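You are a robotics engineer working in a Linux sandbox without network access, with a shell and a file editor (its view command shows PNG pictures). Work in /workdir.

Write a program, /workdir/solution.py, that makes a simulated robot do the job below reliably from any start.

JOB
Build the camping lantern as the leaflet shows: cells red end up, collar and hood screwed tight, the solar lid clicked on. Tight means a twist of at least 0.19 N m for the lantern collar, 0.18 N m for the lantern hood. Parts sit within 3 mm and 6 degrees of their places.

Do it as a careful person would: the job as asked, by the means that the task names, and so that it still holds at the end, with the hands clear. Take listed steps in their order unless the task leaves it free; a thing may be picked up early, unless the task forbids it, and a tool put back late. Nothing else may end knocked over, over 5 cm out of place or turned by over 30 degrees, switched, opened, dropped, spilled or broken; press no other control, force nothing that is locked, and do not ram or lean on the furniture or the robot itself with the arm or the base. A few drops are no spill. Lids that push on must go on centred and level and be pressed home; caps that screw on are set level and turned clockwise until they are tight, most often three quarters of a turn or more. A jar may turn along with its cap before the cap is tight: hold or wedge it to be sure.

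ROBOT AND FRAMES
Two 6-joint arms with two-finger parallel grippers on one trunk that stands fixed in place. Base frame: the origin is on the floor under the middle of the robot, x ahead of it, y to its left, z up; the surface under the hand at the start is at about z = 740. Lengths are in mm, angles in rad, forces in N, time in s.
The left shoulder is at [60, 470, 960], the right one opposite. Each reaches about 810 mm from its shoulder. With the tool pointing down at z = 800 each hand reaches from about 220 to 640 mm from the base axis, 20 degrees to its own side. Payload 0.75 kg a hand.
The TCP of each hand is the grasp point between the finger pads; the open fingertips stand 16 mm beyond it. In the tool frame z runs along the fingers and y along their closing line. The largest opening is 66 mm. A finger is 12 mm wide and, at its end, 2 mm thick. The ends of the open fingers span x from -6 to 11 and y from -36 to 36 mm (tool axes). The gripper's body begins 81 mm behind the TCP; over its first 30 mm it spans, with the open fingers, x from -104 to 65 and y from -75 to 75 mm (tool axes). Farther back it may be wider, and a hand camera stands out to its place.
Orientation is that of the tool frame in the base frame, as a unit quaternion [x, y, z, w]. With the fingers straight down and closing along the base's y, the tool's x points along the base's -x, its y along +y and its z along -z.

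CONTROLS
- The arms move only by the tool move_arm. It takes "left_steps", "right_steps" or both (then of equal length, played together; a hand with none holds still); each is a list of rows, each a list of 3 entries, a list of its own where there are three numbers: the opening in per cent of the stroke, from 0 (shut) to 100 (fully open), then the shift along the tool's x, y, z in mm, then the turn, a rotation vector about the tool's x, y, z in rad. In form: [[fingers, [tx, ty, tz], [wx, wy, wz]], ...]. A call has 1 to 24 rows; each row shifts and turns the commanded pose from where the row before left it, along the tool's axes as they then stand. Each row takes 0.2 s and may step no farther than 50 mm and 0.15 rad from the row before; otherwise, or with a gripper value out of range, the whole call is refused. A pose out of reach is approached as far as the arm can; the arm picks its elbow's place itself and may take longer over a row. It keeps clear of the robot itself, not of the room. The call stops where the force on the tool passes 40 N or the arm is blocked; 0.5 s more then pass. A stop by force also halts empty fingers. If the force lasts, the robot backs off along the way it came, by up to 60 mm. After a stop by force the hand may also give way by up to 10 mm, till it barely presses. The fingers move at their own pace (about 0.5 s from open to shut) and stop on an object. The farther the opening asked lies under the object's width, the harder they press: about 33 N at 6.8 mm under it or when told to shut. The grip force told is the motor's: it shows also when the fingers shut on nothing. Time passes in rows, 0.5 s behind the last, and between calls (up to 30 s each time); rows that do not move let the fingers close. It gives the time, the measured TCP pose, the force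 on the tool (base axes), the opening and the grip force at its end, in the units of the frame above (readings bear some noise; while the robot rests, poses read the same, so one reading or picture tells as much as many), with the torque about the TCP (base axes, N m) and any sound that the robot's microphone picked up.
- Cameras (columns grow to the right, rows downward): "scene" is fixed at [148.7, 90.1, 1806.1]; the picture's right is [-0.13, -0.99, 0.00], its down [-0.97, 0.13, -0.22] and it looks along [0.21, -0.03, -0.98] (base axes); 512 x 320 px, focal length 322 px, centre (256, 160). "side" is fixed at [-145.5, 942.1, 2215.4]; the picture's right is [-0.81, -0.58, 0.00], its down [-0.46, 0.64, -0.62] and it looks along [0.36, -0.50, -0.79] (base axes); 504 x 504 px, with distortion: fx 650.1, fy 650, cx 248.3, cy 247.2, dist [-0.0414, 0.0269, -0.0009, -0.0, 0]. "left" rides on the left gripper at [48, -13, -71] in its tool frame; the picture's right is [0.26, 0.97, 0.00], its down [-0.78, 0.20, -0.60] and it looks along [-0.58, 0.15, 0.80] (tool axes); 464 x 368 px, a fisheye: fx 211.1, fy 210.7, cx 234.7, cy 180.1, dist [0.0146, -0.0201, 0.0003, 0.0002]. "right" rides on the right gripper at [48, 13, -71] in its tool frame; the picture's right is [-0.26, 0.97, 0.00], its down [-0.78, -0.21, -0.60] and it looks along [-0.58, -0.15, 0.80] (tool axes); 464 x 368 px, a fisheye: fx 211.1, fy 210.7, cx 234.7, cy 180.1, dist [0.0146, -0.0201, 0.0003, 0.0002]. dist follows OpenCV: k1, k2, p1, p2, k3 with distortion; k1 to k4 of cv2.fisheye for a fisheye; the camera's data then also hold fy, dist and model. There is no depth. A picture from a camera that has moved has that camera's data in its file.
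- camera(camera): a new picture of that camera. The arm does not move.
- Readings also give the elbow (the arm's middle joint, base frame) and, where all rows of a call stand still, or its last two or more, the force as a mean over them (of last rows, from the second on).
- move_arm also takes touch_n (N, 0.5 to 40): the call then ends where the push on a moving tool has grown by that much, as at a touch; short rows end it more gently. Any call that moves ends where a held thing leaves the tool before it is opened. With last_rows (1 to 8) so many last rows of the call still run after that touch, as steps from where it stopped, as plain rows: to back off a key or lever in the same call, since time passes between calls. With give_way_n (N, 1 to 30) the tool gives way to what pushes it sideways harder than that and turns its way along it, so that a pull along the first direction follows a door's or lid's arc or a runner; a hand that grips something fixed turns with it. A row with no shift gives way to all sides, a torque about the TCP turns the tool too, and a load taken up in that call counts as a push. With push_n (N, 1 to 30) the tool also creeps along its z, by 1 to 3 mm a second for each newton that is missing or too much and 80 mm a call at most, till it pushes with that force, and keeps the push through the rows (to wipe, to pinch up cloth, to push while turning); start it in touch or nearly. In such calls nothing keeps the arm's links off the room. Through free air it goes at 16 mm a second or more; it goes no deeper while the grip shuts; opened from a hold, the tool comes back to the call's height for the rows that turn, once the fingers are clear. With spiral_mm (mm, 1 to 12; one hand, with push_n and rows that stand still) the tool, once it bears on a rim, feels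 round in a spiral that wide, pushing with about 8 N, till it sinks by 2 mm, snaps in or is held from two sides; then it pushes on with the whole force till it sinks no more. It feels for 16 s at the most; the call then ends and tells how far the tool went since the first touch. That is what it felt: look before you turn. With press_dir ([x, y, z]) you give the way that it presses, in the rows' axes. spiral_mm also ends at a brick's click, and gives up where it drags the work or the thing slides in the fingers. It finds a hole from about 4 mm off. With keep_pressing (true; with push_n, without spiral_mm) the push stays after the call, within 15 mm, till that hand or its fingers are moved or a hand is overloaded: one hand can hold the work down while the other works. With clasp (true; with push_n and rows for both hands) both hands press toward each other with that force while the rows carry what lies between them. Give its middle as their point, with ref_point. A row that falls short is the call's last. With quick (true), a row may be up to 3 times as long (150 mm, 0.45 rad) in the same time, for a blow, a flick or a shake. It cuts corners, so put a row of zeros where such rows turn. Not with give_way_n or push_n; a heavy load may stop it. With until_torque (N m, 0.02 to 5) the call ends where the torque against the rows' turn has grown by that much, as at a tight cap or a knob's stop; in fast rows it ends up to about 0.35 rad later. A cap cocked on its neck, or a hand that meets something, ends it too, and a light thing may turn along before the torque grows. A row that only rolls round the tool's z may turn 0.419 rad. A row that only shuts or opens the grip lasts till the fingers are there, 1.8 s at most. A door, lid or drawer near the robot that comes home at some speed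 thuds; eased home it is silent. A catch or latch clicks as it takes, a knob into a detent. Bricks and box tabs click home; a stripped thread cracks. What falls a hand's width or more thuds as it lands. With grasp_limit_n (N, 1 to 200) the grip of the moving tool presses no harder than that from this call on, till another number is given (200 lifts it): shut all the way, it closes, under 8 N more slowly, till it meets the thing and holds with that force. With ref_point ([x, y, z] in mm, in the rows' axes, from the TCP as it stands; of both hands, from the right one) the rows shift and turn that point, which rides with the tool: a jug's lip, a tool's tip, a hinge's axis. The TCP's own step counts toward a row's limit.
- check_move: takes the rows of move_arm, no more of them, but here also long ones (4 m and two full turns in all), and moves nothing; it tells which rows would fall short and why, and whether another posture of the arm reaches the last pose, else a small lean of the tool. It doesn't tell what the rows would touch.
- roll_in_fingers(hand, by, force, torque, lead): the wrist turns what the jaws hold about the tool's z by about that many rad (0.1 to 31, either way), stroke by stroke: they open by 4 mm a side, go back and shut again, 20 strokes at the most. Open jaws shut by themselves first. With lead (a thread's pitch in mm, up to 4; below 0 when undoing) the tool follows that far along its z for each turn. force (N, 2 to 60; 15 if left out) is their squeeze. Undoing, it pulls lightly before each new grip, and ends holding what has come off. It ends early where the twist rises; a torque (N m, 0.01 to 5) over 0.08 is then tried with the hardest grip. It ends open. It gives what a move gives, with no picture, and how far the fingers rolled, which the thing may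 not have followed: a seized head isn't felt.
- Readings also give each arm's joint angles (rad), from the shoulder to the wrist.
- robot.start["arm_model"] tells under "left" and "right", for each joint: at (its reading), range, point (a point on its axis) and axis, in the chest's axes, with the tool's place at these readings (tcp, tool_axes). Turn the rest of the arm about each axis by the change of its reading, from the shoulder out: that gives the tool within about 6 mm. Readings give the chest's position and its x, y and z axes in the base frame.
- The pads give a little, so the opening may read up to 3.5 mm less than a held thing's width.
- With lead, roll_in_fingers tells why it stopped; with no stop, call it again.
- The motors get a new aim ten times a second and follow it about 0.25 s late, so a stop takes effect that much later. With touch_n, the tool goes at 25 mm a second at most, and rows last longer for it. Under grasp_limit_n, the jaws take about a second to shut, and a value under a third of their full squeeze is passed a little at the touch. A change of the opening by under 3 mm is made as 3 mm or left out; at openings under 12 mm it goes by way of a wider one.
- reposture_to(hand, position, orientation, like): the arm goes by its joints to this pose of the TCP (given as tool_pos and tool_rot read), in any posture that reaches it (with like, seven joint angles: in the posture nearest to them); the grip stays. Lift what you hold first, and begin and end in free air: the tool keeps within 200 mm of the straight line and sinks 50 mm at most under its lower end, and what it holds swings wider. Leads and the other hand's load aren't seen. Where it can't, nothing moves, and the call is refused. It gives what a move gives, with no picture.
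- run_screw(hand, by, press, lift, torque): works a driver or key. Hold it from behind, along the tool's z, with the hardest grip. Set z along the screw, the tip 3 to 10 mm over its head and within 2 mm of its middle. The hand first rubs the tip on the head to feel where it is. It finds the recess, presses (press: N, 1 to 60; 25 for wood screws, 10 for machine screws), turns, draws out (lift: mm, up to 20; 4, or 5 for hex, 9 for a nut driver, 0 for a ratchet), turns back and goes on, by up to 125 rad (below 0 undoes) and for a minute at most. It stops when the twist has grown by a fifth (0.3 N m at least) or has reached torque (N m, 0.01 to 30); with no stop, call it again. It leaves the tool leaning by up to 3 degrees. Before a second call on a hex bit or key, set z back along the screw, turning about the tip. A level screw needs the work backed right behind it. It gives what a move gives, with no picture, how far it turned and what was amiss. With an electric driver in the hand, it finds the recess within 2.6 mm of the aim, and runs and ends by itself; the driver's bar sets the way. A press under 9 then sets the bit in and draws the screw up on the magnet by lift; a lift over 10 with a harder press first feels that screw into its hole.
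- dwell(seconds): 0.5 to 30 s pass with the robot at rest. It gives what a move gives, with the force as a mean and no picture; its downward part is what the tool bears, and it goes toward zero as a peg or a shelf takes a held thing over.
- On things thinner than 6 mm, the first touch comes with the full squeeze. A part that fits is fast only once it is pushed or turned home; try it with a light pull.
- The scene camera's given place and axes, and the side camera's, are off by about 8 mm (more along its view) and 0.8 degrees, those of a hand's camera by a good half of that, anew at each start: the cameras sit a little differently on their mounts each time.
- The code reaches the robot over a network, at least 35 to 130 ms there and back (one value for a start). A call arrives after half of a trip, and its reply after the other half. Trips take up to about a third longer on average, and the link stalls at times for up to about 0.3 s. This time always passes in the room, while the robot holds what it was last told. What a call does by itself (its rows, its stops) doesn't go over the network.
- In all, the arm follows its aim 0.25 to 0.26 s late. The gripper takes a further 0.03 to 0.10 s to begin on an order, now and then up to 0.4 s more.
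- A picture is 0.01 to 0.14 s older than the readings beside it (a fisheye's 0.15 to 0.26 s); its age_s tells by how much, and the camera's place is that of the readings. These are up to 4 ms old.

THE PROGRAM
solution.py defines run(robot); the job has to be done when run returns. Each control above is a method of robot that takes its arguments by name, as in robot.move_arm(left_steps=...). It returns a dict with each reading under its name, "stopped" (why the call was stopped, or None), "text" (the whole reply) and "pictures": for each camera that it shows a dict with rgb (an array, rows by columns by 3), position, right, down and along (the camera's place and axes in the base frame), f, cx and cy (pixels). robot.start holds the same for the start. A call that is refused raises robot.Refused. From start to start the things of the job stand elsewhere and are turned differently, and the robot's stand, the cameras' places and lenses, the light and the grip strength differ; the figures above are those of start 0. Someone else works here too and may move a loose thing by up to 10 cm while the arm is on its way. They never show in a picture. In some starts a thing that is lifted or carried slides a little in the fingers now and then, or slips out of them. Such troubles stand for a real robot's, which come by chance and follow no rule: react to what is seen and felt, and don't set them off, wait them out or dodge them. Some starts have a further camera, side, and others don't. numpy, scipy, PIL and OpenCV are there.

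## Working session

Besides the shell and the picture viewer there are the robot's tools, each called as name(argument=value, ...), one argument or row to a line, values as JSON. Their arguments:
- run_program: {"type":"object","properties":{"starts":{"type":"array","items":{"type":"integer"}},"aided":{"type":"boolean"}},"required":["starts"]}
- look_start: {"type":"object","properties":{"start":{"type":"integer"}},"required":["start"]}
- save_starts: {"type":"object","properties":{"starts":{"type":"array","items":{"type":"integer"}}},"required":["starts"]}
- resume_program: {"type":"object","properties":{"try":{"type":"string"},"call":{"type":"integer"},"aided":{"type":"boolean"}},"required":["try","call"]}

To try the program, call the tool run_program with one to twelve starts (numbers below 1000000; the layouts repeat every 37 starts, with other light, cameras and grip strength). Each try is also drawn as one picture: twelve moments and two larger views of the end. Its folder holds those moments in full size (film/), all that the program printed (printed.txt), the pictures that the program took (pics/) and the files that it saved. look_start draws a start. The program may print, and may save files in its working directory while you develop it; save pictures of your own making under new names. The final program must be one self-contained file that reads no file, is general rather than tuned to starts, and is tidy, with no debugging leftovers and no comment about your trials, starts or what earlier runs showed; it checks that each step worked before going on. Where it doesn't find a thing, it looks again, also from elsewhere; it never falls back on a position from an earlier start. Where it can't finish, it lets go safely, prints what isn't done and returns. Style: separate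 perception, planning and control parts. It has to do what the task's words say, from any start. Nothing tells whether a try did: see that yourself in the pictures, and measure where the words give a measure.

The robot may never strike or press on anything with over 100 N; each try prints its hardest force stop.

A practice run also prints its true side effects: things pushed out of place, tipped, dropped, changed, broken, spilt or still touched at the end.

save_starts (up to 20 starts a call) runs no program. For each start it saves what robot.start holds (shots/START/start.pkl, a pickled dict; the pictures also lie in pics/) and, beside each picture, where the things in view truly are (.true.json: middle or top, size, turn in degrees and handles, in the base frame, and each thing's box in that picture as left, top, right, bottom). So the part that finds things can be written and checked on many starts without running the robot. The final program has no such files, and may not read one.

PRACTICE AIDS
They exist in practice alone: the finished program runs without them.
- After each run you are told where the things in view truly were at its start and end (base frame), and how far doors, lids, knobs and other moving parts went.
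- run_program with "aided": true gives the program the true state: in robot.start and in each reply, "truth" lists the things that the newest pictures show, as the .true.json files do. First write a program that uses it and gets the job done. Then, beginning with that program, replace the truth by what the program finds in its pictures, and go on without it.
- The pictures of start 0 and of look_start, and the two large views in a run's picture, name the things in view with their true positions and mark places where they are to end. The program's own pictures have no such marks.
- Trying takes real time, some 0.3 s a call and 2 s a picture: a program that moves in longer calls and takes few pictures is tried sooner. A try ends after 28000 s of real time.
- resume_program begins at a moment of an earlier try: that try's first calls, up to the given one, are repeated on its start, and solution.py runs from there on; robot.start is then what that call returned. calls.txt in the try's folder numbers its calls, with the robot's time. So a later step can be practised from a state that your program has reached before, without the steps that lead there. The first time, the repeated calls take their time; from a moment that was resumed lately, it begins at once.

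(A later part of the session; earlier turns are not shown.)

```bash
cd /workdir && cat src/a_geometry.py src/b_shapes.py
```

```text
"""Builds the camping lantern: three cells, collar, lamp tower, globe, mirror cone, hood and solar lid.

The file has five parts: geometry, perception, planning, control and the job itself.
Lengths are in mm, angles in rad, forces in N and torques in N m.
"""
import itertools
from contextlib import suppress

import cv2
import numpy as np
from scipy.spatial.transform import Rotation

# ======================================================================================
# Geometry
# ======================================================================================

note = lambda *a: None  # build:drop
TABLE = 740.0
UP = np.array([0.0, 0.0, 1.0])
DEG = np.pi / 180
SIDES = ("left", "right")
JOINTS = [0, 1, 3, 4, 5, 6]


def norm(v):
    return np.linalg.norm(v, axis=-1)


def unit(v):
    v = np.asarray(v, float)
    return v / np.maximum(norm(v), 1e-12)[..., None]


def wrap(angle, period=2 * np.pi):
    return (angle + period / 2) % period - period / 2


def ramp(x, zero, one):
    return np.clip((x - zero) / (one - zero), 0, 1)


def heading(angle):
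    return np.stack([np.cos(angle), np.sin(angle), np.zeros_like(angle, float)], -1)


def bearing(v):
    return np.arctan2(v[1], v[0])


def rot(w):
    """The matrix of a rotation vector."""
    return cv2.Rodrigues(np.asarray(w, float))[0]


def rotvec(R):
    return Rotation.from_matrix(R).as_rotvec()


def swing(a, b):
    """The shortest rotation vector that takes direction a to direction b."""
    axis = np.cross(a, b)
    return unit(axis) * np.arctan2(norm(axis), np.dot(a, b))


class Pose:
    """A rigid transform."""

    def __init__(self, p=(0, 0, 0), R=None):
        self.p = np.array(p, float)
        self.R = np.eye(3) if R is None else R

    def __matmul__(self, other):
        return Pose(self.R @ other.p + self.p, self.R @ other.R)

    def __call__(self, points):
        return np.asarray(points, float) @ self.R.T + self.p

    @property
    def axis(self):
        return self.R[:, 2]

    def inv(self):
        return Pose(-self.R.T @ self.p, self.R.T)

    def shifted(self, by):
        return Pose(self.p + by, self.R)

    def at_level(self, z):
        return Pose((*self.p[:2], z), self.R)

    def nudged(self, twist):
        """Shifted by twist[:3] and turned about its origin by twist[3:], both in the outer axes."""
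        return Pose(self.p + twist[:3], rot(twist[3:]) @ self.R)

    def turned(self, w, about):
        return Pose(about + rot(w) @ (self.p - about), rot(w) @ self.R)

    def levelled(self):
        return Pose(self.p, rot(swing(self.axis, UP)) @ self.R)

    def twist_to(self, other):
        return np.r_[other.p - self.p, rotvec(other.R @ self.R.T)]


class Chain:
    """The nominal kinematics of one arm."""

    def __init__(self, start, side):
        model = start["arm_model"][side]
        chest = np.array(start["chest position"], float)
        self.at = np.array(model["at"])[JOINTS]
        self.range = np.array(model["range"])[JOINTS]
        self.points = np.array(model["point"])[JOINTS] + chest
        self.axes = unit(np.array(model["axis"])[JOINTS])
        self.tool = Pose(model["tcp"] + chest, Rotation.from_matrix(np.array(model["tool_axes"]).T).as_matrix())
        self.shoulder = self.points[1]
        self.wrist = self.tool.inv()(self.points[4])
        self.reach = norm(self.points[2] - self.points[1]) + norm(self.points[4] - self.points[2]) - 16

    def links(self, q):
        """The tool's pose, and a point and the direction of each joint's axis."""
        link, points, axes = Pose(), [], []
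        for point, axis, angle in zip(self.points, self.axes, q - self.at):
            points.append(link(point))
            axes.append(link.R @ axis)
            turn = rot(axis * angle)
            link = link @ Pose(point - turn @ point, turn)
        return link @ self.tool, np.array(points), np.array(axes)

    def forward(self, q):
        return self.links(q)[0]

    def jacobian(self, q):
        tool, points, axes = self.links(q)
        return tool, np.vstack([np.cross(axes, tool.p - points).T, axes.T])

    def inverse(self, pose, q):
        """Joint angles near q that give the pose, or None."""
        q = np.array(q, float)
        for _ in range(40):
            tool, J = self.jacobian(q)
            step = np.linalg.lstsq(J, tool.twist_to(pose), rcond=None)[0]
            size = np.abs(step).max()
            q += step * min(1, 0.3 / max(size, 1e-9))
            if size < 1e-4:
                return q
        return None

    def allows(self, q):
        """Whether a posture keeps off the joints' limits, a straight elbow and a straight wrist."""
        margin = np.array([0.15, 0.05, 0.15, 0.15, 0.12, 0.15])
        inside = np.all((q > self.range[:, 0] + margin) & (q < self.range[:, 1] - margin))
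        return inside and q[4] > 0.25 and self.stretch(self.forward(q)) < self.reach + 9

    def guess(self, pose):
        """A rough posture for a pose: the elbow up, the wrist bent down."""
        here, there = self.points[4] - self.shoulder, pose(self.wrist) - self.shoulder
        slew = wrap(np.arctan2(there[1], there[0]) - np.arctan2(here[1], here[0]))
        q = np.array([self.at[0] + slew * self.axes[0, 2], 0.3, 1.3, 0.0, 1.3, 0.0])
        tool, _, axes = self.links(q)
        q[5] = rotvec(rot(swing(pose.axis, tool.axis)) @ pose.R @ tool.R.T) @ axes[5]
        return q

    def stretch(self, pose):
        """How far the wrist is from the shoulder."""
        return norm(pose(self.wrist) - self.shoulder)
from a_geometry import *  # build:drop


# ======================================================================================
# Perception: what the things look like
# ======================================================================================

MAT_COLOUR = np.array([80.0, 145.0, 122.0])


def tint(rgb, name):
    """How much white-balanced pixels look like a colour: 0 to 1, or a level for "bright", "black" and "rim"."""
    if name.startswith("not "):
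        return 1 - tint(rgb, name[4:])
    r, g, b = rgb[..., 0] + 4, rgb[..., 1] + 4, rgb[..., 2] + 4
    if name == "green":
        return ramp(b / g, 0.74, 0.52) * ramp(r / g, 0.85, 0.7) * ramp(g, 25, 45)
    if name == "yellow":
        return ramp(b / r, 0.92, 0.65) * ramp(r / g, 0.68, 0.86) * ramp(r / g, 1.55, 1.35) * ramp(g, 40, 65)
    if name == "red":
        return ramp(r / g, 1.05, 1.4) * ramp(b / g, 0.55, 0.75) * ramp(r, 50, 80)
    if name == "pale":
        return ramp(r / g, 0.64, 0.8) * ramp(r / g, 1.4, 1.15) * ramp(b / g, 0.55, 0.72) * ramp(g, 50, 80)
    if name == "silver":
        return ramp(r / g, 0.7, 0.86) * ramp(r / g, 1.4, 1.15) * ramp(b / g, 0.6, 0.75)
    if name == "white":
        return tint(rgb, "silver") * ramp(r, 110, 170)
    if name == "dark":
        return ramp(np.maximum(r, g), 155, 115)
    if name == "glass":
        return ramp(r / g, 0.58, 0.66) * ramp(r / g, 1.2, 1.1) * ramp(b / g, 0.82, 0.88) * ramp(g, 50, 80)
    if name == "mat":
        return ramp(r / g, 0.76, 0.68) * ramp(b / g, 0.62, 0.72) * ramp(b / g, 1.1, 1.0) * ramp(g, 40, 60)
    if name == "bright":
        return np.log(r + g + b + 20) / 0.4
    if name == "black":
        return -np.log(g + 10) / 0.9
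    return np.log(np.minimum(r, b) + 10) / 0.25


class Shape:
    """The edges, skin and bulk of a part, in its own frame: the origin is the middle of its underside.

    The profile runs up the outside; each entry is a radius, a height and the colour from there to the next.
    A part with corners is a prism, and its radii are those of its corners. The top may have bores, as
    (x, y, radius), spots of another colour, as (x, y, radius, colour), and a square panel of some width.
    The part looks the same again after a turn by its period. The top of a shaded part is brighter than its sides.
    """

    def __init__(self, *profile, corners=0, bores=(), spots=(), panel=0.0, period=0.0, shaded=True):
        self.profile = np.array([entry[:2] for entry in profile], float)
        self.colours = [entry[2] for entry in profile[:-1]]
        self.radius, self.height = self.profile.max(0)
        self.body = self.profile[self.profile[:, 0] > 4, 1].max()
        self.corners, self.period, self.shaded = corners, period, shaded
        self.width = 2 * self.radius * (np.cos(np.pi / corners) if corners else 1)
        self.clear = "rim" in self.colours
        self.depth_doubt = 100 / self.radius
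        self.slopes = unit(np.diff(self.profile, axis=0))
        walls = [(a, b) for a, b in zip(self.profile, self.profile[1:]) if b[1] > a[1]]
        self.drums, self.hull = ([(pick(a[0], b[0]), a[1], b[1]) for a, b in walls] for pick in (min, max))
        creases = [self._ring(k) for k in range(1, len(profile) - 1)] + [self._bore(*bore) for bore in bores]
        if corners:
            creases.append(self._uprights())
        if panel:
            creases.append(self._panel(panel))
        if self.clear:
            points, out = self._around(self.radius - 1, 72)
            creases = [self._crease(points + UP * self.height, (0 * out, UP), (-UP, out), ("", "rim"), True)]
        self.creases = [np.concatenate(column) for column in zip(*creases)]
        self.skin = self._skin(spots)

    def _around(self, radius, count):
        """Points round the axis and their outward directions."""
        angles = (np.arange(count) + 0.5) * 2 * np.pi / count
        if not self.corners:
            return heading(angles) * radius, heading(angles)
        off = wrap(angles, 2 * np.pi / self.corners)
        return heading(angles) * (radius * np.cos(np.pi / self.corners) / np.cos(off))[:, None], heading(angles - off)

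    @staticmethod
    def _crease(points, normals, inward, colours, convex):
        count = len(points)
        return (points, np.stack(np.broadcast_arrays(*normals), 1), np.stack(np.broadcast_arrays(*inward), 1),
                np.array([colours] * count, dtype="U12"), np.full(count, convex))

    def _ring(self, k):
        radius, height = self.profile[k]
        points, out = self._around(radius, 72 if radius > 15 else 24)
        (ar, az), (br, bz) = self.slopes[k - 1:k + 1]
        return self._crease(points + UP * height, (out * az - UP * ar, out * bz - UP * br),
                            (-out * ar - UP * az, out * br + UP * bz), self.colours[k - 1:k + 1], ar * bz > az * br)

    def _bore(self, x, y, radius):
        out = heading(np.linspace(0, 2 * np.pi, 24 if radius > 5 else 12, endpoint=False))
        return self._crease(out * radius + (x, y, self.height), (0 * out, UP), (-UP, out), ("", "bright"), True)

    def _panel(self, width):
        out = heading(np.repeat(np.arange(4), 11) * np.pi / 2)
        points = (out / 2 + np.cross(UP, out) * np.tile(np.linspace(-0.3, 0.3, 11), 4)[:, None]) * width
        return self._crease(points + UP * self.height, (0 * out, UP), (-UP, out), ("", "bright"), True)

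    def _uprights(self):
        heights = np.arange(2, self.height, 4)
        half = np.pi / self.corners
        angles = np.repeat((2 * np.arange(self.corners) + 1) * half, len(heights))
        points = heading(angles) * self.radius + np.tile(heights, self.corners)[:, None] * UP
        return self._crease(points, (heading(angles - half), heading(angles + half)),
                            (heading(angles - half - np.pi / 2), heading(angles + half + np.pi / 2)),
                            self.colours[1:2] * 2, True)

    def _skin(self, spots):
        patches = []
        for a, b, (dr, dz), colour in zip(self.profile, self.profile[1:], self.slopes, self.colours):
            bands, colour = max(1, round(norm(b - a) / 5)), "glass" if self.clear else colour
            for radius, height in a + (b - a) * (np.arange(bands)[:, None] + 0.5) / bands:
                points, out = self._around(radius, max(8, round(radius)))
                patches.append((points + UP * height, out * dz - UP * dr, np.full(len(points), colour, dtype="U12")))
        points, normals, colours = (np.concatenate(column) for column in zip(*patches))
        for x, y, radius, colour in spots:
            off = norm(points - (x, y, self.height)) / radius
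            colours[off < 1.15], colours[off < 0.75] = "", colour
        return points, normals, colours

    def _flanks(self, eye):
        """Where the round walls turn away from the eye."""
        for a, b, colour in zip(self.profile, self.profile[1:], self.colours):
            if self.corners or not colour or b[1] - a[1] < 3:
                continue
            cosine = (a[0] + (eye[2] - a[1]) * (b[0] - a[0]) / (b[1] - a[1])) / max(np.hypot(*eye[:2]), 1e-6)
            if abs(cosine) < 1:
                count = round((b[1] - a[1]) / 3)
                rz = a + (b - a) * (np.arange(count)[:, None] + 0.5) / count
                for sign in (1, -1):
                    out = np.tile(heading(np.arctan2(eye[1], eye[0]) + sign * np.arccos(cosine)), (count, 1))
                    yield (out * rz[:, :1] + UP * rz[:, 1:], unit(out * (b[0] - a[0]) + UP * (b[1] - a[1])), -out,
                           np.full(count, colour, dtype="U12"), np.ones(count, bool))

    def edges(self, eye):
        """The edges that face the eye: points, tangents, ways into the face, its colour, and if it's an outline."""
        points, normals, inward, colours, convex = self.creases
        facing = np.einsum("nki,ni->nk", normals, unit(eye - points))
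        front = facing > 0
        outline = (front[:, 0] != front[:, 1]) & convex
        border = front.all(1) & (colours[:, 0] != colours[:, 1])
        shaded = (facing > 0.15).all(1) & ~border & convex & (normals[:, 1, 2] > 0.9) & self.shaded
        rows, face = np.arange(len(points)), (front[:, 1] & ~(border & (colours[:, 1] == ""))).astype(int)
        colour = np.where(shaded, "bright", colours[rows, face])
        keep = (outline | (border | shaded) & (norm(points[:, :2]) > 5)) & (colour != "")
        found = (points, np.cross(normals[:, 1], inward[:, 1]), inward[rows, face], colour, outline)
        return [np.concatenate(column) for column in zip([column[keep] for column in found], *self._flanks(eye))]

    def hit(self, eye, points, beyond=False, margin=-0.25):
        """Whether the sight lines to the points pass through the part before them, or else beyond them."""
        way = points - eye
        a, b = np.maximum((way[:, :2] ** 2).sum(1), 1e-9), way[:, :2] @ eye[:2]
        rise = np.where(np.abs(way[:, 2]) < 1e-9, 1e-9, way[:, 2])
        hits = np.zeros(len(points), bool)
        for radius, low, high in self.drums:
            radius = radius * (np.cos(np.pi / self.corners) if self.corners else 1) + margin
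            root = np.sqrt(np.maximum(b * b - a * (eye[:2] @ eye[:2] - radius ** 2), 0))
            ends = np.sort([(low - margin - eye[2]) / rise, (high + margin - eye[2]) / rise], 0)
            near, far = (-b - root) / a, (-b + root) / a
            wall = (far - near) / 1000
            for enter, leave in ((near, near + wall), (far - wall, far)) if self.clear else ((near, far),):
                enter, leave = np.maximum(enter, ends[0]), np.minimum(leave, ends[1])
                hits |= (enter < leave) & ((leave > 1) if beyond else (enter < 1) & (leave > 0))
        return hits


CELL_HOLES = heading(np.arange(3) * 2 * np.pi / 3) * 14.0
SHAPES = {
    "foot": Shape((0, 0, ""), (29, 0, ""), (29, 1.6, "green"), (29, 29.8, "green"), (25.4, 29.8, "green"),
                  (25.4, 39.8, "green"), (0, 39.8), bores=[(x, y, 7.6) for x, y, _ in CELL_HOLES],
                  spots=[(x, y, 7.6, "dark") for x, y, _ in CELL_HOLES], period=2 * np.pi / 3),
    "cell": Shape((0, 0, ""), (7, 0, "pale"), (7, 39.5, "red"), (7, 48.5, "red"), (3, 48.5, ""), (0, 48.5)),
    "collar": Shape((0, 0, "yellow"), (29, 0, "yellow"), (29, 30, "yellow"), (23, 30, "yellow"),
                    (23, 36, "yellow"), (2.5, 36, ""), (2.5, 106, ""), (0, 106)),
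    "tower": Shape((0, 0, "pale"), (10.5, 0, "pale"), (10.5, 40, "pale"), (0, 40), corners=6, bores=[(0, 0, 3)],
                   period=np.pi / 3),
    "globe": Shape((24.5, 0, ""), (26.5, 0, ""), (26.5, 60, "rim"), (24.5, 60, ""), (24.5, 0)),
    "lying globe": Shape((0, 0, "pale"), (26.5, 0, "pale"), (26.5, 60, "pale"), (0, 60), shaded=False),
    "cone": Shape((0, 0, ""), (12, 0, ""), (24, 14, ""), (27.2, 14, ""), (27.2, 18, "silver"), (0, 18),
                  bores=[(0, 0, 3)]),
    "hood": Shape((0, 0, "green"), (29, 0, "green"), (29, 13.7, "green"), (20, 13.7, "green"), (20, 17.8, "green"),
                  (0, 17.8), spots=[(0, 0, 24, "not dark")]),
    "lid": Shape((0, 0, "yellow"), (26.2, 0, "yellow"), (26.2, 9.8, "yellow"), (0, 9.8),
                 spots=[(0, 0, 20, "not yellow")], panel=33.0, period=np.pi / 2),
}
REVERSIBLE = ("tower", "globe")

# A finger, in the tool's axes, with y counted outward from where its tip touches.
FINGERTIP = 16.3
FINGER_SECTIONS = np.array([[(x, y, z) for x in xs for y in ys] for xs, ys, z in (
    ((-2, 8), (0, 2.2), FINGERTIP), ((-21, 19), (5, 25), -36), ((-26, 29), (6, 31), -47), ((-28, 29), (7, 36), -60),
    ((-24, 24), (8, 42), -81))], float)
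# Its sharp edges: both ends, the way into the finger, and the least opening at which each finger shows them.
FINGER_EDGES = (((-2.9, 0.3, 13.5), (-26.0, 6.7, -50.5), (1, 0, 0), 0, 50),
                ((-1.0, 0.0, 16.3), (6.0, 0.0, 16.3), (0, 0, -1), 0, 50),
                ((8.7, 3.8, 12.5), (16.5, 20.6, -26.5), (-1, 0, -1), 0, 0),
                ((13.0, 7.2, -55.7), (19.0, 7.2, -55.7), (0, 0, -1), 0, np.inf),
                ((7.4, 4.7, -30.5), (10.0, 6.0, -43.5), (1, 0, 0), 0, np.inf))


class Thing:
    """A part and its pose: in the base frame, or in the tool's frame while it is held."""

    def __init__(self, kind, pose):
        self.kind, self.pose = kind, pose

    @property
    def shape(self):
        lying = abs(self.pose.axis[2]) < 0.3
        return SHAPES["lying globe" if lying and self.kind == "globe" else self.kind]

    @property
    def upright(self):
        return self.pose.axis[2] > 0.9

    @property
    def middle(self):
        return self.pose(UP * self.shape.body / 2)

    @property
    def shoulder(self):
        """The level of the top of its body."""
        return self.pose.p[2] + (self.shape.body if self.upright else self.shape.radius)

    @property
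    def points(self):
        return self.pose(self.shape.skin[0])

    def distance(self, points):
        """How far points are from the part's bulk."""
        local = self.pose.inv()(points)
        out, up = norm(local[..., :2]), local[..., 2]
        return np.min([np.hypot(np.maximum(out - radius, 0), np.clip(up, low, high) - up)
                       for radius, low, high in self.shape.hull], 0)

    def overlaps(self, other):
        return norm((self.middle - other.middle)[:2]) < 0.7 * (self.shape.radius + other.shape.radius)

    def within(self, frame):
        return Thing(self.kind, frame @ self.pose)

    def end_for_end(self):
        return Thing(self.kind, self.pose @ Pose(UP * self.shape.height, np.diag([1.0, -1.0, -1.0])))
```

```bash
cd /workdir && cat src/c_vision.py; cat dev/tip.py; cat tools/build.py
```

```text
from b_shapes import *  # build:drop


# ======================================================================================
# Perception: pictures, and fitting shapes to them
# ======================================================================================

class View:
    """A picture of a hand's fisheye camera, with the arm's state at that moment."""

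    def __init__(self, picture, model, q, gap, held=None):
        rgb = picture["rgb"].astype(np.float32)
        coarse = rgb[::3, ::3]
        mat = coarse[tint(coarse, "mat") > 0.9]
        if len(mat) > 600:
            model.balance = MAT_COLOUR / np.median(mat, 0)
        self.rgb = rgb * model.balance.astype(np.float32)
        self.focal = np.array([picture["f"], picture["fy"]])
        self.centre = np.array([picture["cx"], picture["cy"]])
        self.bend = np.r_[picture["dist"][::-1], 1]
        self.model, self.q, self.gap, self.held = model, q, gap, held
        self.place()

    def place(self):
        """Takes the camera's pose from the arm's model, and marks the pixels that show the room."""
        self.tool = self.model.forward(self.q)
        self.jacobian = self.model.chain.jacobian(self.q + self.model.errors[:6])[1]
        self.pose = self.tool @ self.model.mount
        free = np.zeros(self.rgb.shape[:2], np.uint8)
        cv2.circle(free, tuple(int(c) for c in self.centre), int(self.focal[0] * 1.05), 1, -1)
        for sign in (1, -1):
            corners = self.pixels(self.model.mount.inv()((FINGER_SECTIONS + (0, self.gap / 2, 0)) * (1, sign, 1)))
            for pair in zip(corners, corners[1:]):
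                cv2.fillConvexPoly(free, cv2.convexHull(np.concatenate(pair).round().astype(np.int32)), 0)
        self.free = cv2.erode(free, np.ones((5, 5), np.uint8), borderValue=0)

    def pixels(self, points):
        """Where points, given in the camera's axes, lie in the picture."""
        off = np.maximum(norm(points[..., :2]), 1e-9)
        angle = np.minimum(np.arctan2(off, points[..., 2]), 1.6)
        return points[..., :2] * (angle * np.polyval(self.bend, angle ** 2) / off)[..., None] * self.focal + self.centre

    def project(self, points):
        return self.pixels(self.pose.inv()(points))

    def rays(self, pixels):
        flat = (np.asarray(pixels, float) - self.centre) / self.focal
        angle = off = np.maximum(norm(flat), 1e-9)
        for _ in range(5):
            angle = off / np.polyval(self.bend, angle ** 2)
        return np.concatenate([flat * (np.sin(angle) / off)[..., None], np.cos(angle)[..., None]], -1) @ self.pose.R.T

    def on_level(self, pixels, z):
        """Where the pixels' sight lines meet a level."""
        rays = self.rays(pixels)
        return self.pose.p + rays * ((z - self.pose.p[2]) / np.minimum(rays[..., 2:], -1e-3))

    def sample(self, pixels, image=None):
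        image = self.rgb if image is None else image
        count = pixels.size // 2
        grid = np.resize(pixels.astype(np.float32), (count // 64 + 1, 64, 2))
        values = cv2.remap(image, grid, None, cv2.INTER_LINEAR).reshape(-1, *image.shape[2:])
        return values[:count].reshape(pixels.shape[:-1] + image.shape[2:])

    def shows(self, points, things=()):
        """Whether points are in the picture, and neither behind a finger nor behind one of the things."""
        shown = self.sample(self.project(points), self.free) > 0
        for thing in things:
            local = thing.pose.inv()
            shown &= ~thing.shape.hit(local(self.pose.p), local(points))
        if self.held:
            local = (self.tool @ self.held.pose).inv()
            shown &= ~self.held.shape.hit(local(self.pose.p), local(points), margin=1.2)
        return shown

    def across(self, points, tangents, inward):
        """The pixels of edge points, and the directions that lead out across the edges."""
        pixels = self.project(points)
        along = unit(self.project(points + 0.01 * tangents) - pixels)
        normals = np.c_[along[:, 1], -along[:, 0]]
        into = ((self.project(points + 0.01 * inward) - pixels) * normals).sum(1)
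        return pixels, normals * np.where(into > 0, -1, 1)[:, None]

    def seek_edges(self, pixels, normals, colour, reach):
        """Seeks along the normals where the colour ends. Gives how far out that is, and whether it was found."""
        steps = np.arange(-reach - 2, reach + 2.01, 0.5)
        level = tint(self.sample(pixels[:, None] + normals[:, None] * steps[:, None]), colour)
        sums = np.cumsum(np.pad(level, ((0, 0), (1, 0))), 1)
        at = np.arange(4, len(steps) - 4)
        drop = (sums[:, at] - sums[:, at - 4] - sums[:, at + 5] + sums[:, at + 1]) / 4
        best = np.argmax(np.tanh(drop) - 0.15 * (steps[at] / reach) ** 2, 1)
        offsets = steps[at][best]
        window = np.arange(-2.5, 2.51, 0.25)
        for _ in range(2):
            light = self.sample(pixels[:, None] + normals[:, None] * (offsets[:, None] + window)[..., None]) ** 1.5
            outside = light[:, -4:].mean(1, keepdims=True)
            contrast = light[:, :4].mean(1, keepdims=True) - outside
            share = ((light - outside) * contrast).sum(-1) / ((contrast ** 2).sum(-1) + 1e-3)
            offsets = offsets + np.clip((np.clip(share[:, 3:-3], -0.2, 1.2) - 0.5).sum(1) / 4, -0.7, 0.7)
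        return offsets, drop[np.arange(len(pixels)), best] > 0.45

    def seek_rim(self, pixels, normals, widths, reach):
        """Seeks along the normals for the middle of a pale line that is so many pixels wide."""
        def level(offsets):
            return tint(self.sample(pixels[:, None] + normals[:, None] * offsets[..., None]), "rim")

        steps, flank = np.arange(-reach, reach + 0.01, 0.5), widths[:, None] / 2 + 1.8
        crest = level(steps) - np.maximum(level(steps - flank), level(steps + flank))
        best = np.argmax(np.tanh(crest) - 0.15 * (steps / reach) ** 2, 1)
        offsets, window = steps[best], np.linspace(-1, 1, 17) * flank
        for _ in range(2):
            light = level(offsets[:, None] + window)
            light = np.maximum(light - light[:, [0, -1]].max(1, keepdims=True), 1e-6)
            offsets = offsets + (light * window).sum(1) / light.sum(1)
        return offsets, crest[np.arange(len(pixels)), best] > 0.3

    def edges_of(self, thing, things, reach):
        """Matches a thing's edges: their points, the pixels found, the normals and whether each was found."""
        points, tangents, inward, colours, outline = thing.shape.edges(thing.pose.inv()(self.pose.p))
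        points, tangents, inward = thing.pose(points), tangents @ thing.pose.R.T, inward @ thing.pose.R.T
        keep = self.shows(points, things) if len(points) else np.zeros(0, bool)
        for other in things:
            local = other.pose.inv()
            alike = outline & np.isin(colours, other.shape.colours) & (colours != "rim")
            keep &= ~(alike & other.shape.hit(local(self.pose.p), local(points), beyond=True))
        points, colours = points[keep], colours[keep]
        pixels, normals = self.across(points, tangents[keep], inward[keep])
        found = np.zeros(len(points), bool)
        for colour in set(colours):
            these = colours == colour
            if colour == "rim":
                widths = 2 * self.focal[0] / norm(points[these] - self.pose.p)
                offsets, found[these] = self.seek_rim(pixels[these], normals[these], widths, reach)
            else:
                offsets, found[these] = self.seek_edges(pixels[these], normals[these], colour, reach)
            pixels[these] += normals[these] * offsets[:, None]
        return points, pixels, normals, found

    def share(self, points, colour, things=()):
        """How much of what shows at the points has the colour; nan where too few of them show."""
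        shown = self.shows(points, things)
        return tint(self.sample(self.project(points[shown])), colour).mean() if shown.sum() > 2 else np.nan

    def likeness(self, thing, things=()):
        """How well the worst of a thing's colours shows where it should."""
        points, normals, colours = thing.shape.skin
        points = thing.pose(points)
        front = (normals @ thing.pose.R.T * unit(self.pose.p - points)).sum(1) > 0.35
        shares = [self.share(points[front & (colours == colour)], colour, [thing, *things])
                  for colour in set(colours[front]) - {"", "rim"}]
        return min((share for share in shares if np.isfinite(share)), default=float(thing.shape.clear))


class Fit:
    """The pose of a rigid group of things that best explains the edges in some views.

    The things' poses are given in the group's frame. That frame is sought near `start`, with `spread` as the
    doubt about its shift and turn. It stands in the base frame, or in the tool's frame with `in_hand`.
    """

    EDGE_NOISE = 0.8

    def __init__(self, views, things, start, spread, reaches=(6, 3, 2), others=(), in_hand=False):
        self.pose = start
        prior = np.diag(1 / np.array(spread, float) ** 2)
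        for reach in reaches:
            misses, slopes, found = (np.concatenate(column) for column in zip(
                *(self._misses(view, things, others, reach, view.tool if in_hand else Pose()) for view in views)))
            pull, step = prior @ start.twist_to(self.pose), np.zeros(6)
            for _ in range(5):
                weights = found / (1 + ((misses + slopes @ step) / (reach / 4)) ** 2) / self.EDGE_NOISE ** 2
                information = slopes.T @ (slopes * weights[:, None]) + prior
                step = -np.linalg.solve(information, slopes.T @ (weights * misses) + pull)
            self.pose = self.pose.nudged(step)
        self.misses = (misses + slopes @ step)[found]
        self.matched, self.expected = int((np.abs(self.misses) < 1.0).sum()), len(found)
        self.support = self.matched / max(self.expected, 12)
        self.doubt = np.sqrt(np.diag(np.linalg.inv(information)))

    def _misses(self, view, things, others, reach, parent):
        """How far the edges lie off, how that changes with the group's pose, and which were found at all."""
        placed = [thing.within(parent @ self.pose) for thing in things]
        points, pixels, normals, found = (np.concatenate(column) for column in zip(
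            *(view.edges_of(thing, [*placed, *others], reach) for thing in placed)))
        shifted = view.project(points + np.r_[np.zeros((1, 3)), parent.R.T * 0.01][:, None])
        misses = ((shifted - pixels) * normals).sum(-1)
        slopes = (misses[1:] - misses[0]).T / 0.01
        return misses[0], np.c_[slopes, np.cross(parent.inv()(points) - self.pose.p, slopes)], found


def fit_mount(model, views):
    """Finds how the camera sits on the hand, from the edges of the fingers at several openings."""
    nominal, spread = model.mount, np.array([4, 4, 4, 0.005, 0.005, 0.005])
    twist = np.zeros(6)
    for reach in (30, 30, 20, 10, 5, 2):
        matches = []
        for view in views:
            edges = []
            for (first, last, inward, *least), sign in itertools.product(FINGER_EDGES, (1, -1)):
                if view.gap >= least[int(sign * nominal.p[1] > 0)]:
                    line = np.linspace(first, last, 4 + int(norm(np.subtract(first, last)) / 6))
                    line = (line + (0, view.gap / 2, 0)) * (1, sign, 1)
                    edges += [(point, unit(line[-1] - line[0]), inward) for point in line]
            points, tangents, inward = np.array(edges).transpose(1, 0, 2)
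            view.pose = nominal.nudged(twist)
            pixels, normals = view.across(points, tangents, inward)
            offsets, found = view.seek_edges(pixels, normals, "black", reach)
            matches.append((points[found], (pixels + normals * offsets[:, None])[found], normals[found]))
        points, pixels, normals = (np.concatenate(column) for column in zip(*matches))
        for _ in range(4):
            misses = np.array([((views[0].pixels(nominal.nudged(twist + step).inv()(points)) - pixels) * normals).sum(1)
                               for step in np.r_[np.zeros((1, 6)), np.eye(6) * 1e-5]])
            slopes = (misses[1:] - misses[0]).T / 1e-5
            weights = 1 / ((reach / 5) ** 2 + misses[0] ** 2)
            twist -= np.linalg.solve(slopes.T @ (slopes * weights[:, None]) + np.diag(spread ** -2.0),
                                     slopes.T @ (weights * misses[0]) + twist / spread ** 2)
    model.mount = nominal.nudged(twist)
    return np.median(np.abs(misses[0])) < 0.5


class ArmModel:
    """Where an arm's tool and camera truly are, given its readings."""

    SPREAD = np.array([0.015, 0.015, 0.02, 0.035, 0.035, 0.04, 6, 6, 4])

    def __init__(self, start, side):
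        self.chain = Chain(start, side)
        self.errors = np.zeros(9)
        self.balance = np.ones(3)
        picture = start["pictures"][side]
        axes = Rotation.from_matrix(np.array([picture["right"], picture["down"], picture["along"]]).T)
        self.mount = self.chain.tool.inv() @ Pose(picture["position"], axes.as_matrix())

    def forward(self, q):
        return self.chain.forward(q + self.errors[:6]).shifted(self.errors[6:])

    def inverse(self, pose, q):
        q = self.chain.inverse(pose.shifted(-self.errors[6:]), q + self.errors[:6])
        return None if q is None else q - self.errors[:6]

    def slack(self, pose):
        """How much farther the arm could well stretch."""
        return self.chain.reach - self.chain.stretch(pose.shifted(-self.errors[6:]))

    def posture(self, pose):
        """The joint angles that give a true pose, or None where it is out of reach."""
        if self.slack(pose) < -9:
            return None
        q = self.inverse(pose, self.chain.guess(pose))
        return q if q is not None and self.chain.allows(q) else None
ORDER = ("foot", "globe", "globe", "tower", "tower", "cell", "cell", "globe", "globe")
_step = Builder.step
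_RNG = np.random.default_rng(5)
def _mystep(b):
    if not b.scene or not b.scene.lantern: return _step(b)
    kind = ORDER[b.done]
    if b.done % 2:
        arm = b.fetch(kind)
        place = relay_places(b.scene, arm.held.within(arm.pose), arm.model, [arm.model], 0)[0]
        for _ in range(200):
            f = _RNG.uniform(0, 6.28) + place.sum()
            pose = tool_pose(place + UP * (75 if kind == "globe" else 50), f, 0.8)
            if can_come_down(arm.model, pose) and Obstacles(b.scene, b.scene.everything).clearance(pose, 66, arm.held) > 8: break
        b.travel(arm, pose)
        arm.grip(66); arm.grip(66); arm.rise(arm.pose.p[2] + 50); arm.grip(0)
        note("INJECT", kind, 0, arm.pose.p)
        b.done += 1
        raise Setback("injected")
    if kind == "cell":
        b.find(kind)
        find = b.find
        b.find = lambda k: [min(find(k), key=lambda t: (t.upright, -b.scene.things.index(t)))]
    try: arm = b.fetch(kind)
    finally: b.__dict__.pop("find", None)
    note("RIGHTED", kind)
    b.pass_on(arm, [arm.model]); b.done += 1
Builder.step = _mystep
import sys,glob
files=sorted(glob.glob('/workdir/src/[a-z]_*.py'))+sys.argv[1:]
parts=[''.join(l for l in open(f) if '# build:drop' not in l and (sys.argv[1:] or '# build:note' not in l)).strip('\n') for f in files]
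open('/workdir/solution.py','w').write('\n\n\n'.join(parts)+'\n')
compile(open('/workdir/solution.py').read(),'solution.py','exec')
```

```bash
cd /workdir && cat tools/plan2.py tools/ed.py tools/g6.py tools/data.py; ls runs | tail -8; ls runs/*/scene.pkl
```

```text
from data import *
from g_job import ORDER
for run in sys.argv[1:]:
    sc,M=pickle.load(open(f'/workdir/runs/{run}/scene.pkl','rb'));t0=time.time()
    site=choose_site(sc,M,sc.loose('foot')[0]);txt=[]
    for kind in ORDER:
        B=[m for m in M if can_build(m,site,kind)];s=kind[:3]+':'
        for hop in range(5):
            thing=min(sc.loose(kind),key=lambda t:norm(t.middle-site)+1000*(not t.upright))
            g=choose_grasp(sc,M,B,thing)
            if g is None: s+='NOGRASP';break
            sc.things.remove(thing);now=g.pose(thing);held=thing.within(now.inv());slant=norm(swing(held.pose.axis,-UP))
            s+='LR'[M.index(g.model)]+('%d'%round(g.lean/DEG) if g.lean else '')
            if g.model in B and slant<3.5*DEG:
                if g.cost>4: s+='(c%.0f)'%g.cost
                if kind=='foot':
                    if next(placings(sc,g.model,held,now,resting_poses(sc,M,thing,[site])),None) is None: s+='NOSITE'
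                    sc.lantern=Lantern(Pose(site))
                else: sc.lantern.parts.append(Thing(kind,Pose(UP*SEAT[kind])))
                break
            p=next(placings(sc,g.model,held,now,resting_poses(sc,M,thing,relay_places(sc,thing,g.model,B,slant))),None)
            if p is None: s+='NOPLACE';break
            sc.add(held.within(p));s+='>%d,%d>'%tuple(sc.things[-1].pose.p[:2])
        txt.append(s)
    print(run[9:],site[:2],*txt,'%.0fs'%(time.time()-t0))
def sub(name,*pairs):
    import glob
    p=glob.glob(f'/workdir/src/{name}_*.py')[0] if len(name)==1 else name
    s=open(p).read()
    for a,b in zip(pairs[::2],pairs[1::2]):
        if isinstance(a,tuple):
            i=s.index(a[0]);j=s.index(a[1],i) if a[1] else len(s);s=s[:i]+b+s[j:]
        else:
            assert s.count(a)==1,(s.count(a),a);s=s.replace(a,b)
    open(p,'w').write(s)
from data import *
ims=[]
for run,kind,ks in (('217','tower',(381,417,434,503)),('219','cell',(472,515,528)),('208','tower',(383,1196)),('188','tower',(1036,)),('194','tower',(1127,)),('185','globe',(179,))):
    V=snaps('016_start'+run)
    for k in ks:
        v=min(V,key=lambda v:abs(v.k-k))
        t=min((t for t in v.things if t.kind==kind),key=lambda t:norm(t.middle-v.tool.p));o=[x for x in v.things if x is not t]
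        s=Sighting(v,t,CLOSE_BY,o,reaches=(14,8,4,2));im=crop(v,s.thing,300,others=o)
        cv2.putText(im,f'{run} {k} {s.score:.2f} {s.fit.support:.2f}',(5,15),0,0.5,(0,255,255));ims.append(im)
cv2.imwrite('/workdir/pics/g1.png',np.vstack([np.hstack(ims[i:i+6]) for i in range(0,len(ims),6)]))
import sys; sys.path[:0]=['/workdir/src','/workdir/tools']
import pickle,glob,time,os
os.environ['OMP_NUM_THREADS']='1';os.environ['OPENBLAS_NUM_THREADS']='1'
from f_control import *
from lay import truth
from mont import mont
cv2.setNumThreads(1)
np.set_printoptions(suppress=True,linewidth=200,precision=2)
STARTS=[13, 24, 33, 12, 7, 31, 23, 35, 34, 16, 28, 4]
def load(run):
    st,log=pickle.load(open(f'/workdir/runs/{run}/log.pkl','rb'))
    files=sorted((f for f in glob.glob(f'/workdir/runs/{run}/pics/*.png') if '/000_' not in f),key=lambda f:int(f.split('/')[-1].split('_')[0]))
    pics=[p for n,k,o in log for p in o.get('pictures',{}).values()]
    assert len(pics)<=len(files)
    for p,f in zip(pics,files[len(files)-len(pics):]): p['rgb']=cv2.imread(f)[...,::-1];p['file']=f
    return st,log
def views(run,mount=True):
    st,log=load(run)
    class R: start=st
    A={s:Arm(R,s) for s in SIDES};V=[]
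    for k,(name,kw,o) in enumerate(log):
        if name=='camera':
            a=A[kw['camera']];a.read(last);V.append(View(o['pictures'][a.side],a.model,a.q,a.gap));V[-1].k=k+1;V[-1].side=a.side
        else: last=o
    if mount:
      for s in SIDES: fit_mount(A[s].model,[v for v in V if v.side==s][:4])
    for v in V: v.place()
    return A,V
def true_things(s):
    return [Thing(t['name'].split()[-1],Pose([*t['centre'][:2],t['foot_top_z'][0]],rot(UP*t['yaw']*DEG))) for t in truth(s%37) if t['name'].split()[-1] in SHAPES and 'torch' not in t['name'] and not t['tilt']]
def crop(v,ts,n=200,h=None,others=()):
    ts=ts if isinstance(ts,list) else [ts];t=ts[0]
    uv=v.project(t.middle);h=(h or max(t.shape.radius*1.9,36))*211/norm(v.pose.p-t.middle);s=n/(2*h)
    A=np.array([[s,0,n/2-s*uv[0]],[0,s,n/2-s*uv[1]]]);im=cv2.warpAffine(v.rgb.clip(0,255).astype(np.uint8)[...,::-1],A,(n,n),flags=cv2.INTER_CUBIC)
    for t in ts:
        P,px,nr,f=v.edges_of(t,[*ts,*others],2)
        for u,ff in zip(v.project(P),f): cv2.circle(im,tuple((A@np.r_[u,1]).round().astype(int).tolist()),0 if n<250 else 1,(255,0,255) if ff else (255,0,0),-1)
    return im
def calibrated(s):
    _,err,G=[r for r in pickle.load(open('/workdir/tools/cal007.pkl','rb')) if r[0]==s][0]
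    A,V=views(f'007_start{s}')
    for k,e in zip(SIDES,err): A[k].model.errors=e
    for v in V: v.place()
    return A,V,G
def snaps(run):
    """Views with the program's belief at that time: v.k, v.things, v.lantern, v.truth"""
    st,log=load(run);out=[]
    un=lambda t:t and Thing(t[0],Pose(t[1],t[2]))
    for s in pickle.load(open(f'/workdir/runs/{run}/snap.pkl','rb')):
        if s['things'] is None: continue
        m=ArmModel(st,s['side']);m.errors=s['errors'];m.mount=Pose(*s['mount']);m.balance=s['balance']
        pic=log[s['k']-1][2]['pictures'][s['side']]
        v=View(pic,m,s['q'],s['gap'],un(s['held']));v.k=s['k'];v.file=pic['file'];v.things=[un(t) for t in s['things']];v.lantern=None
        if s['lantern']: v.lantern=Lantern(Pose(*s['lantern'][0]));v.lantern.parts=[un(t) for t in s['lantern'][1]]
        v.truth=log[s['k']-2][2].get('truth');out.append(v)
    return out
def scene_of(run):
    """(scene, models) just after the survey"""
    st,log=load(run);S=pickle.load(open(f'/workdir/runs/{run}/snap.pkl','rb'));M={};V=[]
    for side in SIDES:
        mine=[s for s in S if s['side']==side];m=M[side]=ArmModel(st,side);m.mount=Pose(*mine[-1]['mount']);m.errors=mine[-1]['errors']
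        V+=[View(log[s['k']-1][2]['pictures'][side],m,s['q'],s['gap']) for s in mine[4:17]]
    if not all(m.errors.any() for m in M.values()):
        for m in M.values(): m.errors=np.zeros(9)
        for v in V: v.place()
        calibrate(list(M.values()),[s for v in V for s in standing_parts(v,MARKS,UNCALIBRATED)])
    things=[Thing(t[0],Pose(t[1],t[2])) for t in next(s for s in S if s['things'])['things']]
    return Scene(V,things),list(M.values())
015_start182
015_start184
016_start185
016_start188
016_start194
016_start208
016_start217
016_start219
runs/012_start0/scene.pkl
runs/012_start16/scene.pkl
runs/012_start17/scene.pkl
runs/012_start23/scene.pkl
runs/012_start26/scene.pkl
runs/012_start28/scene.pkl
runs/012_start31/scene.pkl
runs/012_start34/scene.pkl
runs/012_start4/scene.pkl
runs/012_start49/scene.pkl
runs/012_start61/scene.pkl
runs/012_start70/scene.pkl
runs/013_start101/scene.pkl
runs/013_start102/scene.pkl
runs/013_start103/scene.pkl
runs/013_start104/scene.pkl
runs/013_start113/scene.pkl
runs/013_start114/scene.pkl
runs/013_start116/scene.pkl
runs/013_start117/scene.pkl
runs/013_start23/scene.pkl
runs/013_start34/scene.pkl
runs/013_start41/scene.pkl
runs/013_start53/scene.pkl
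runs/015_start179/scene.pkl
runs/015_start182/scene.pkl
```

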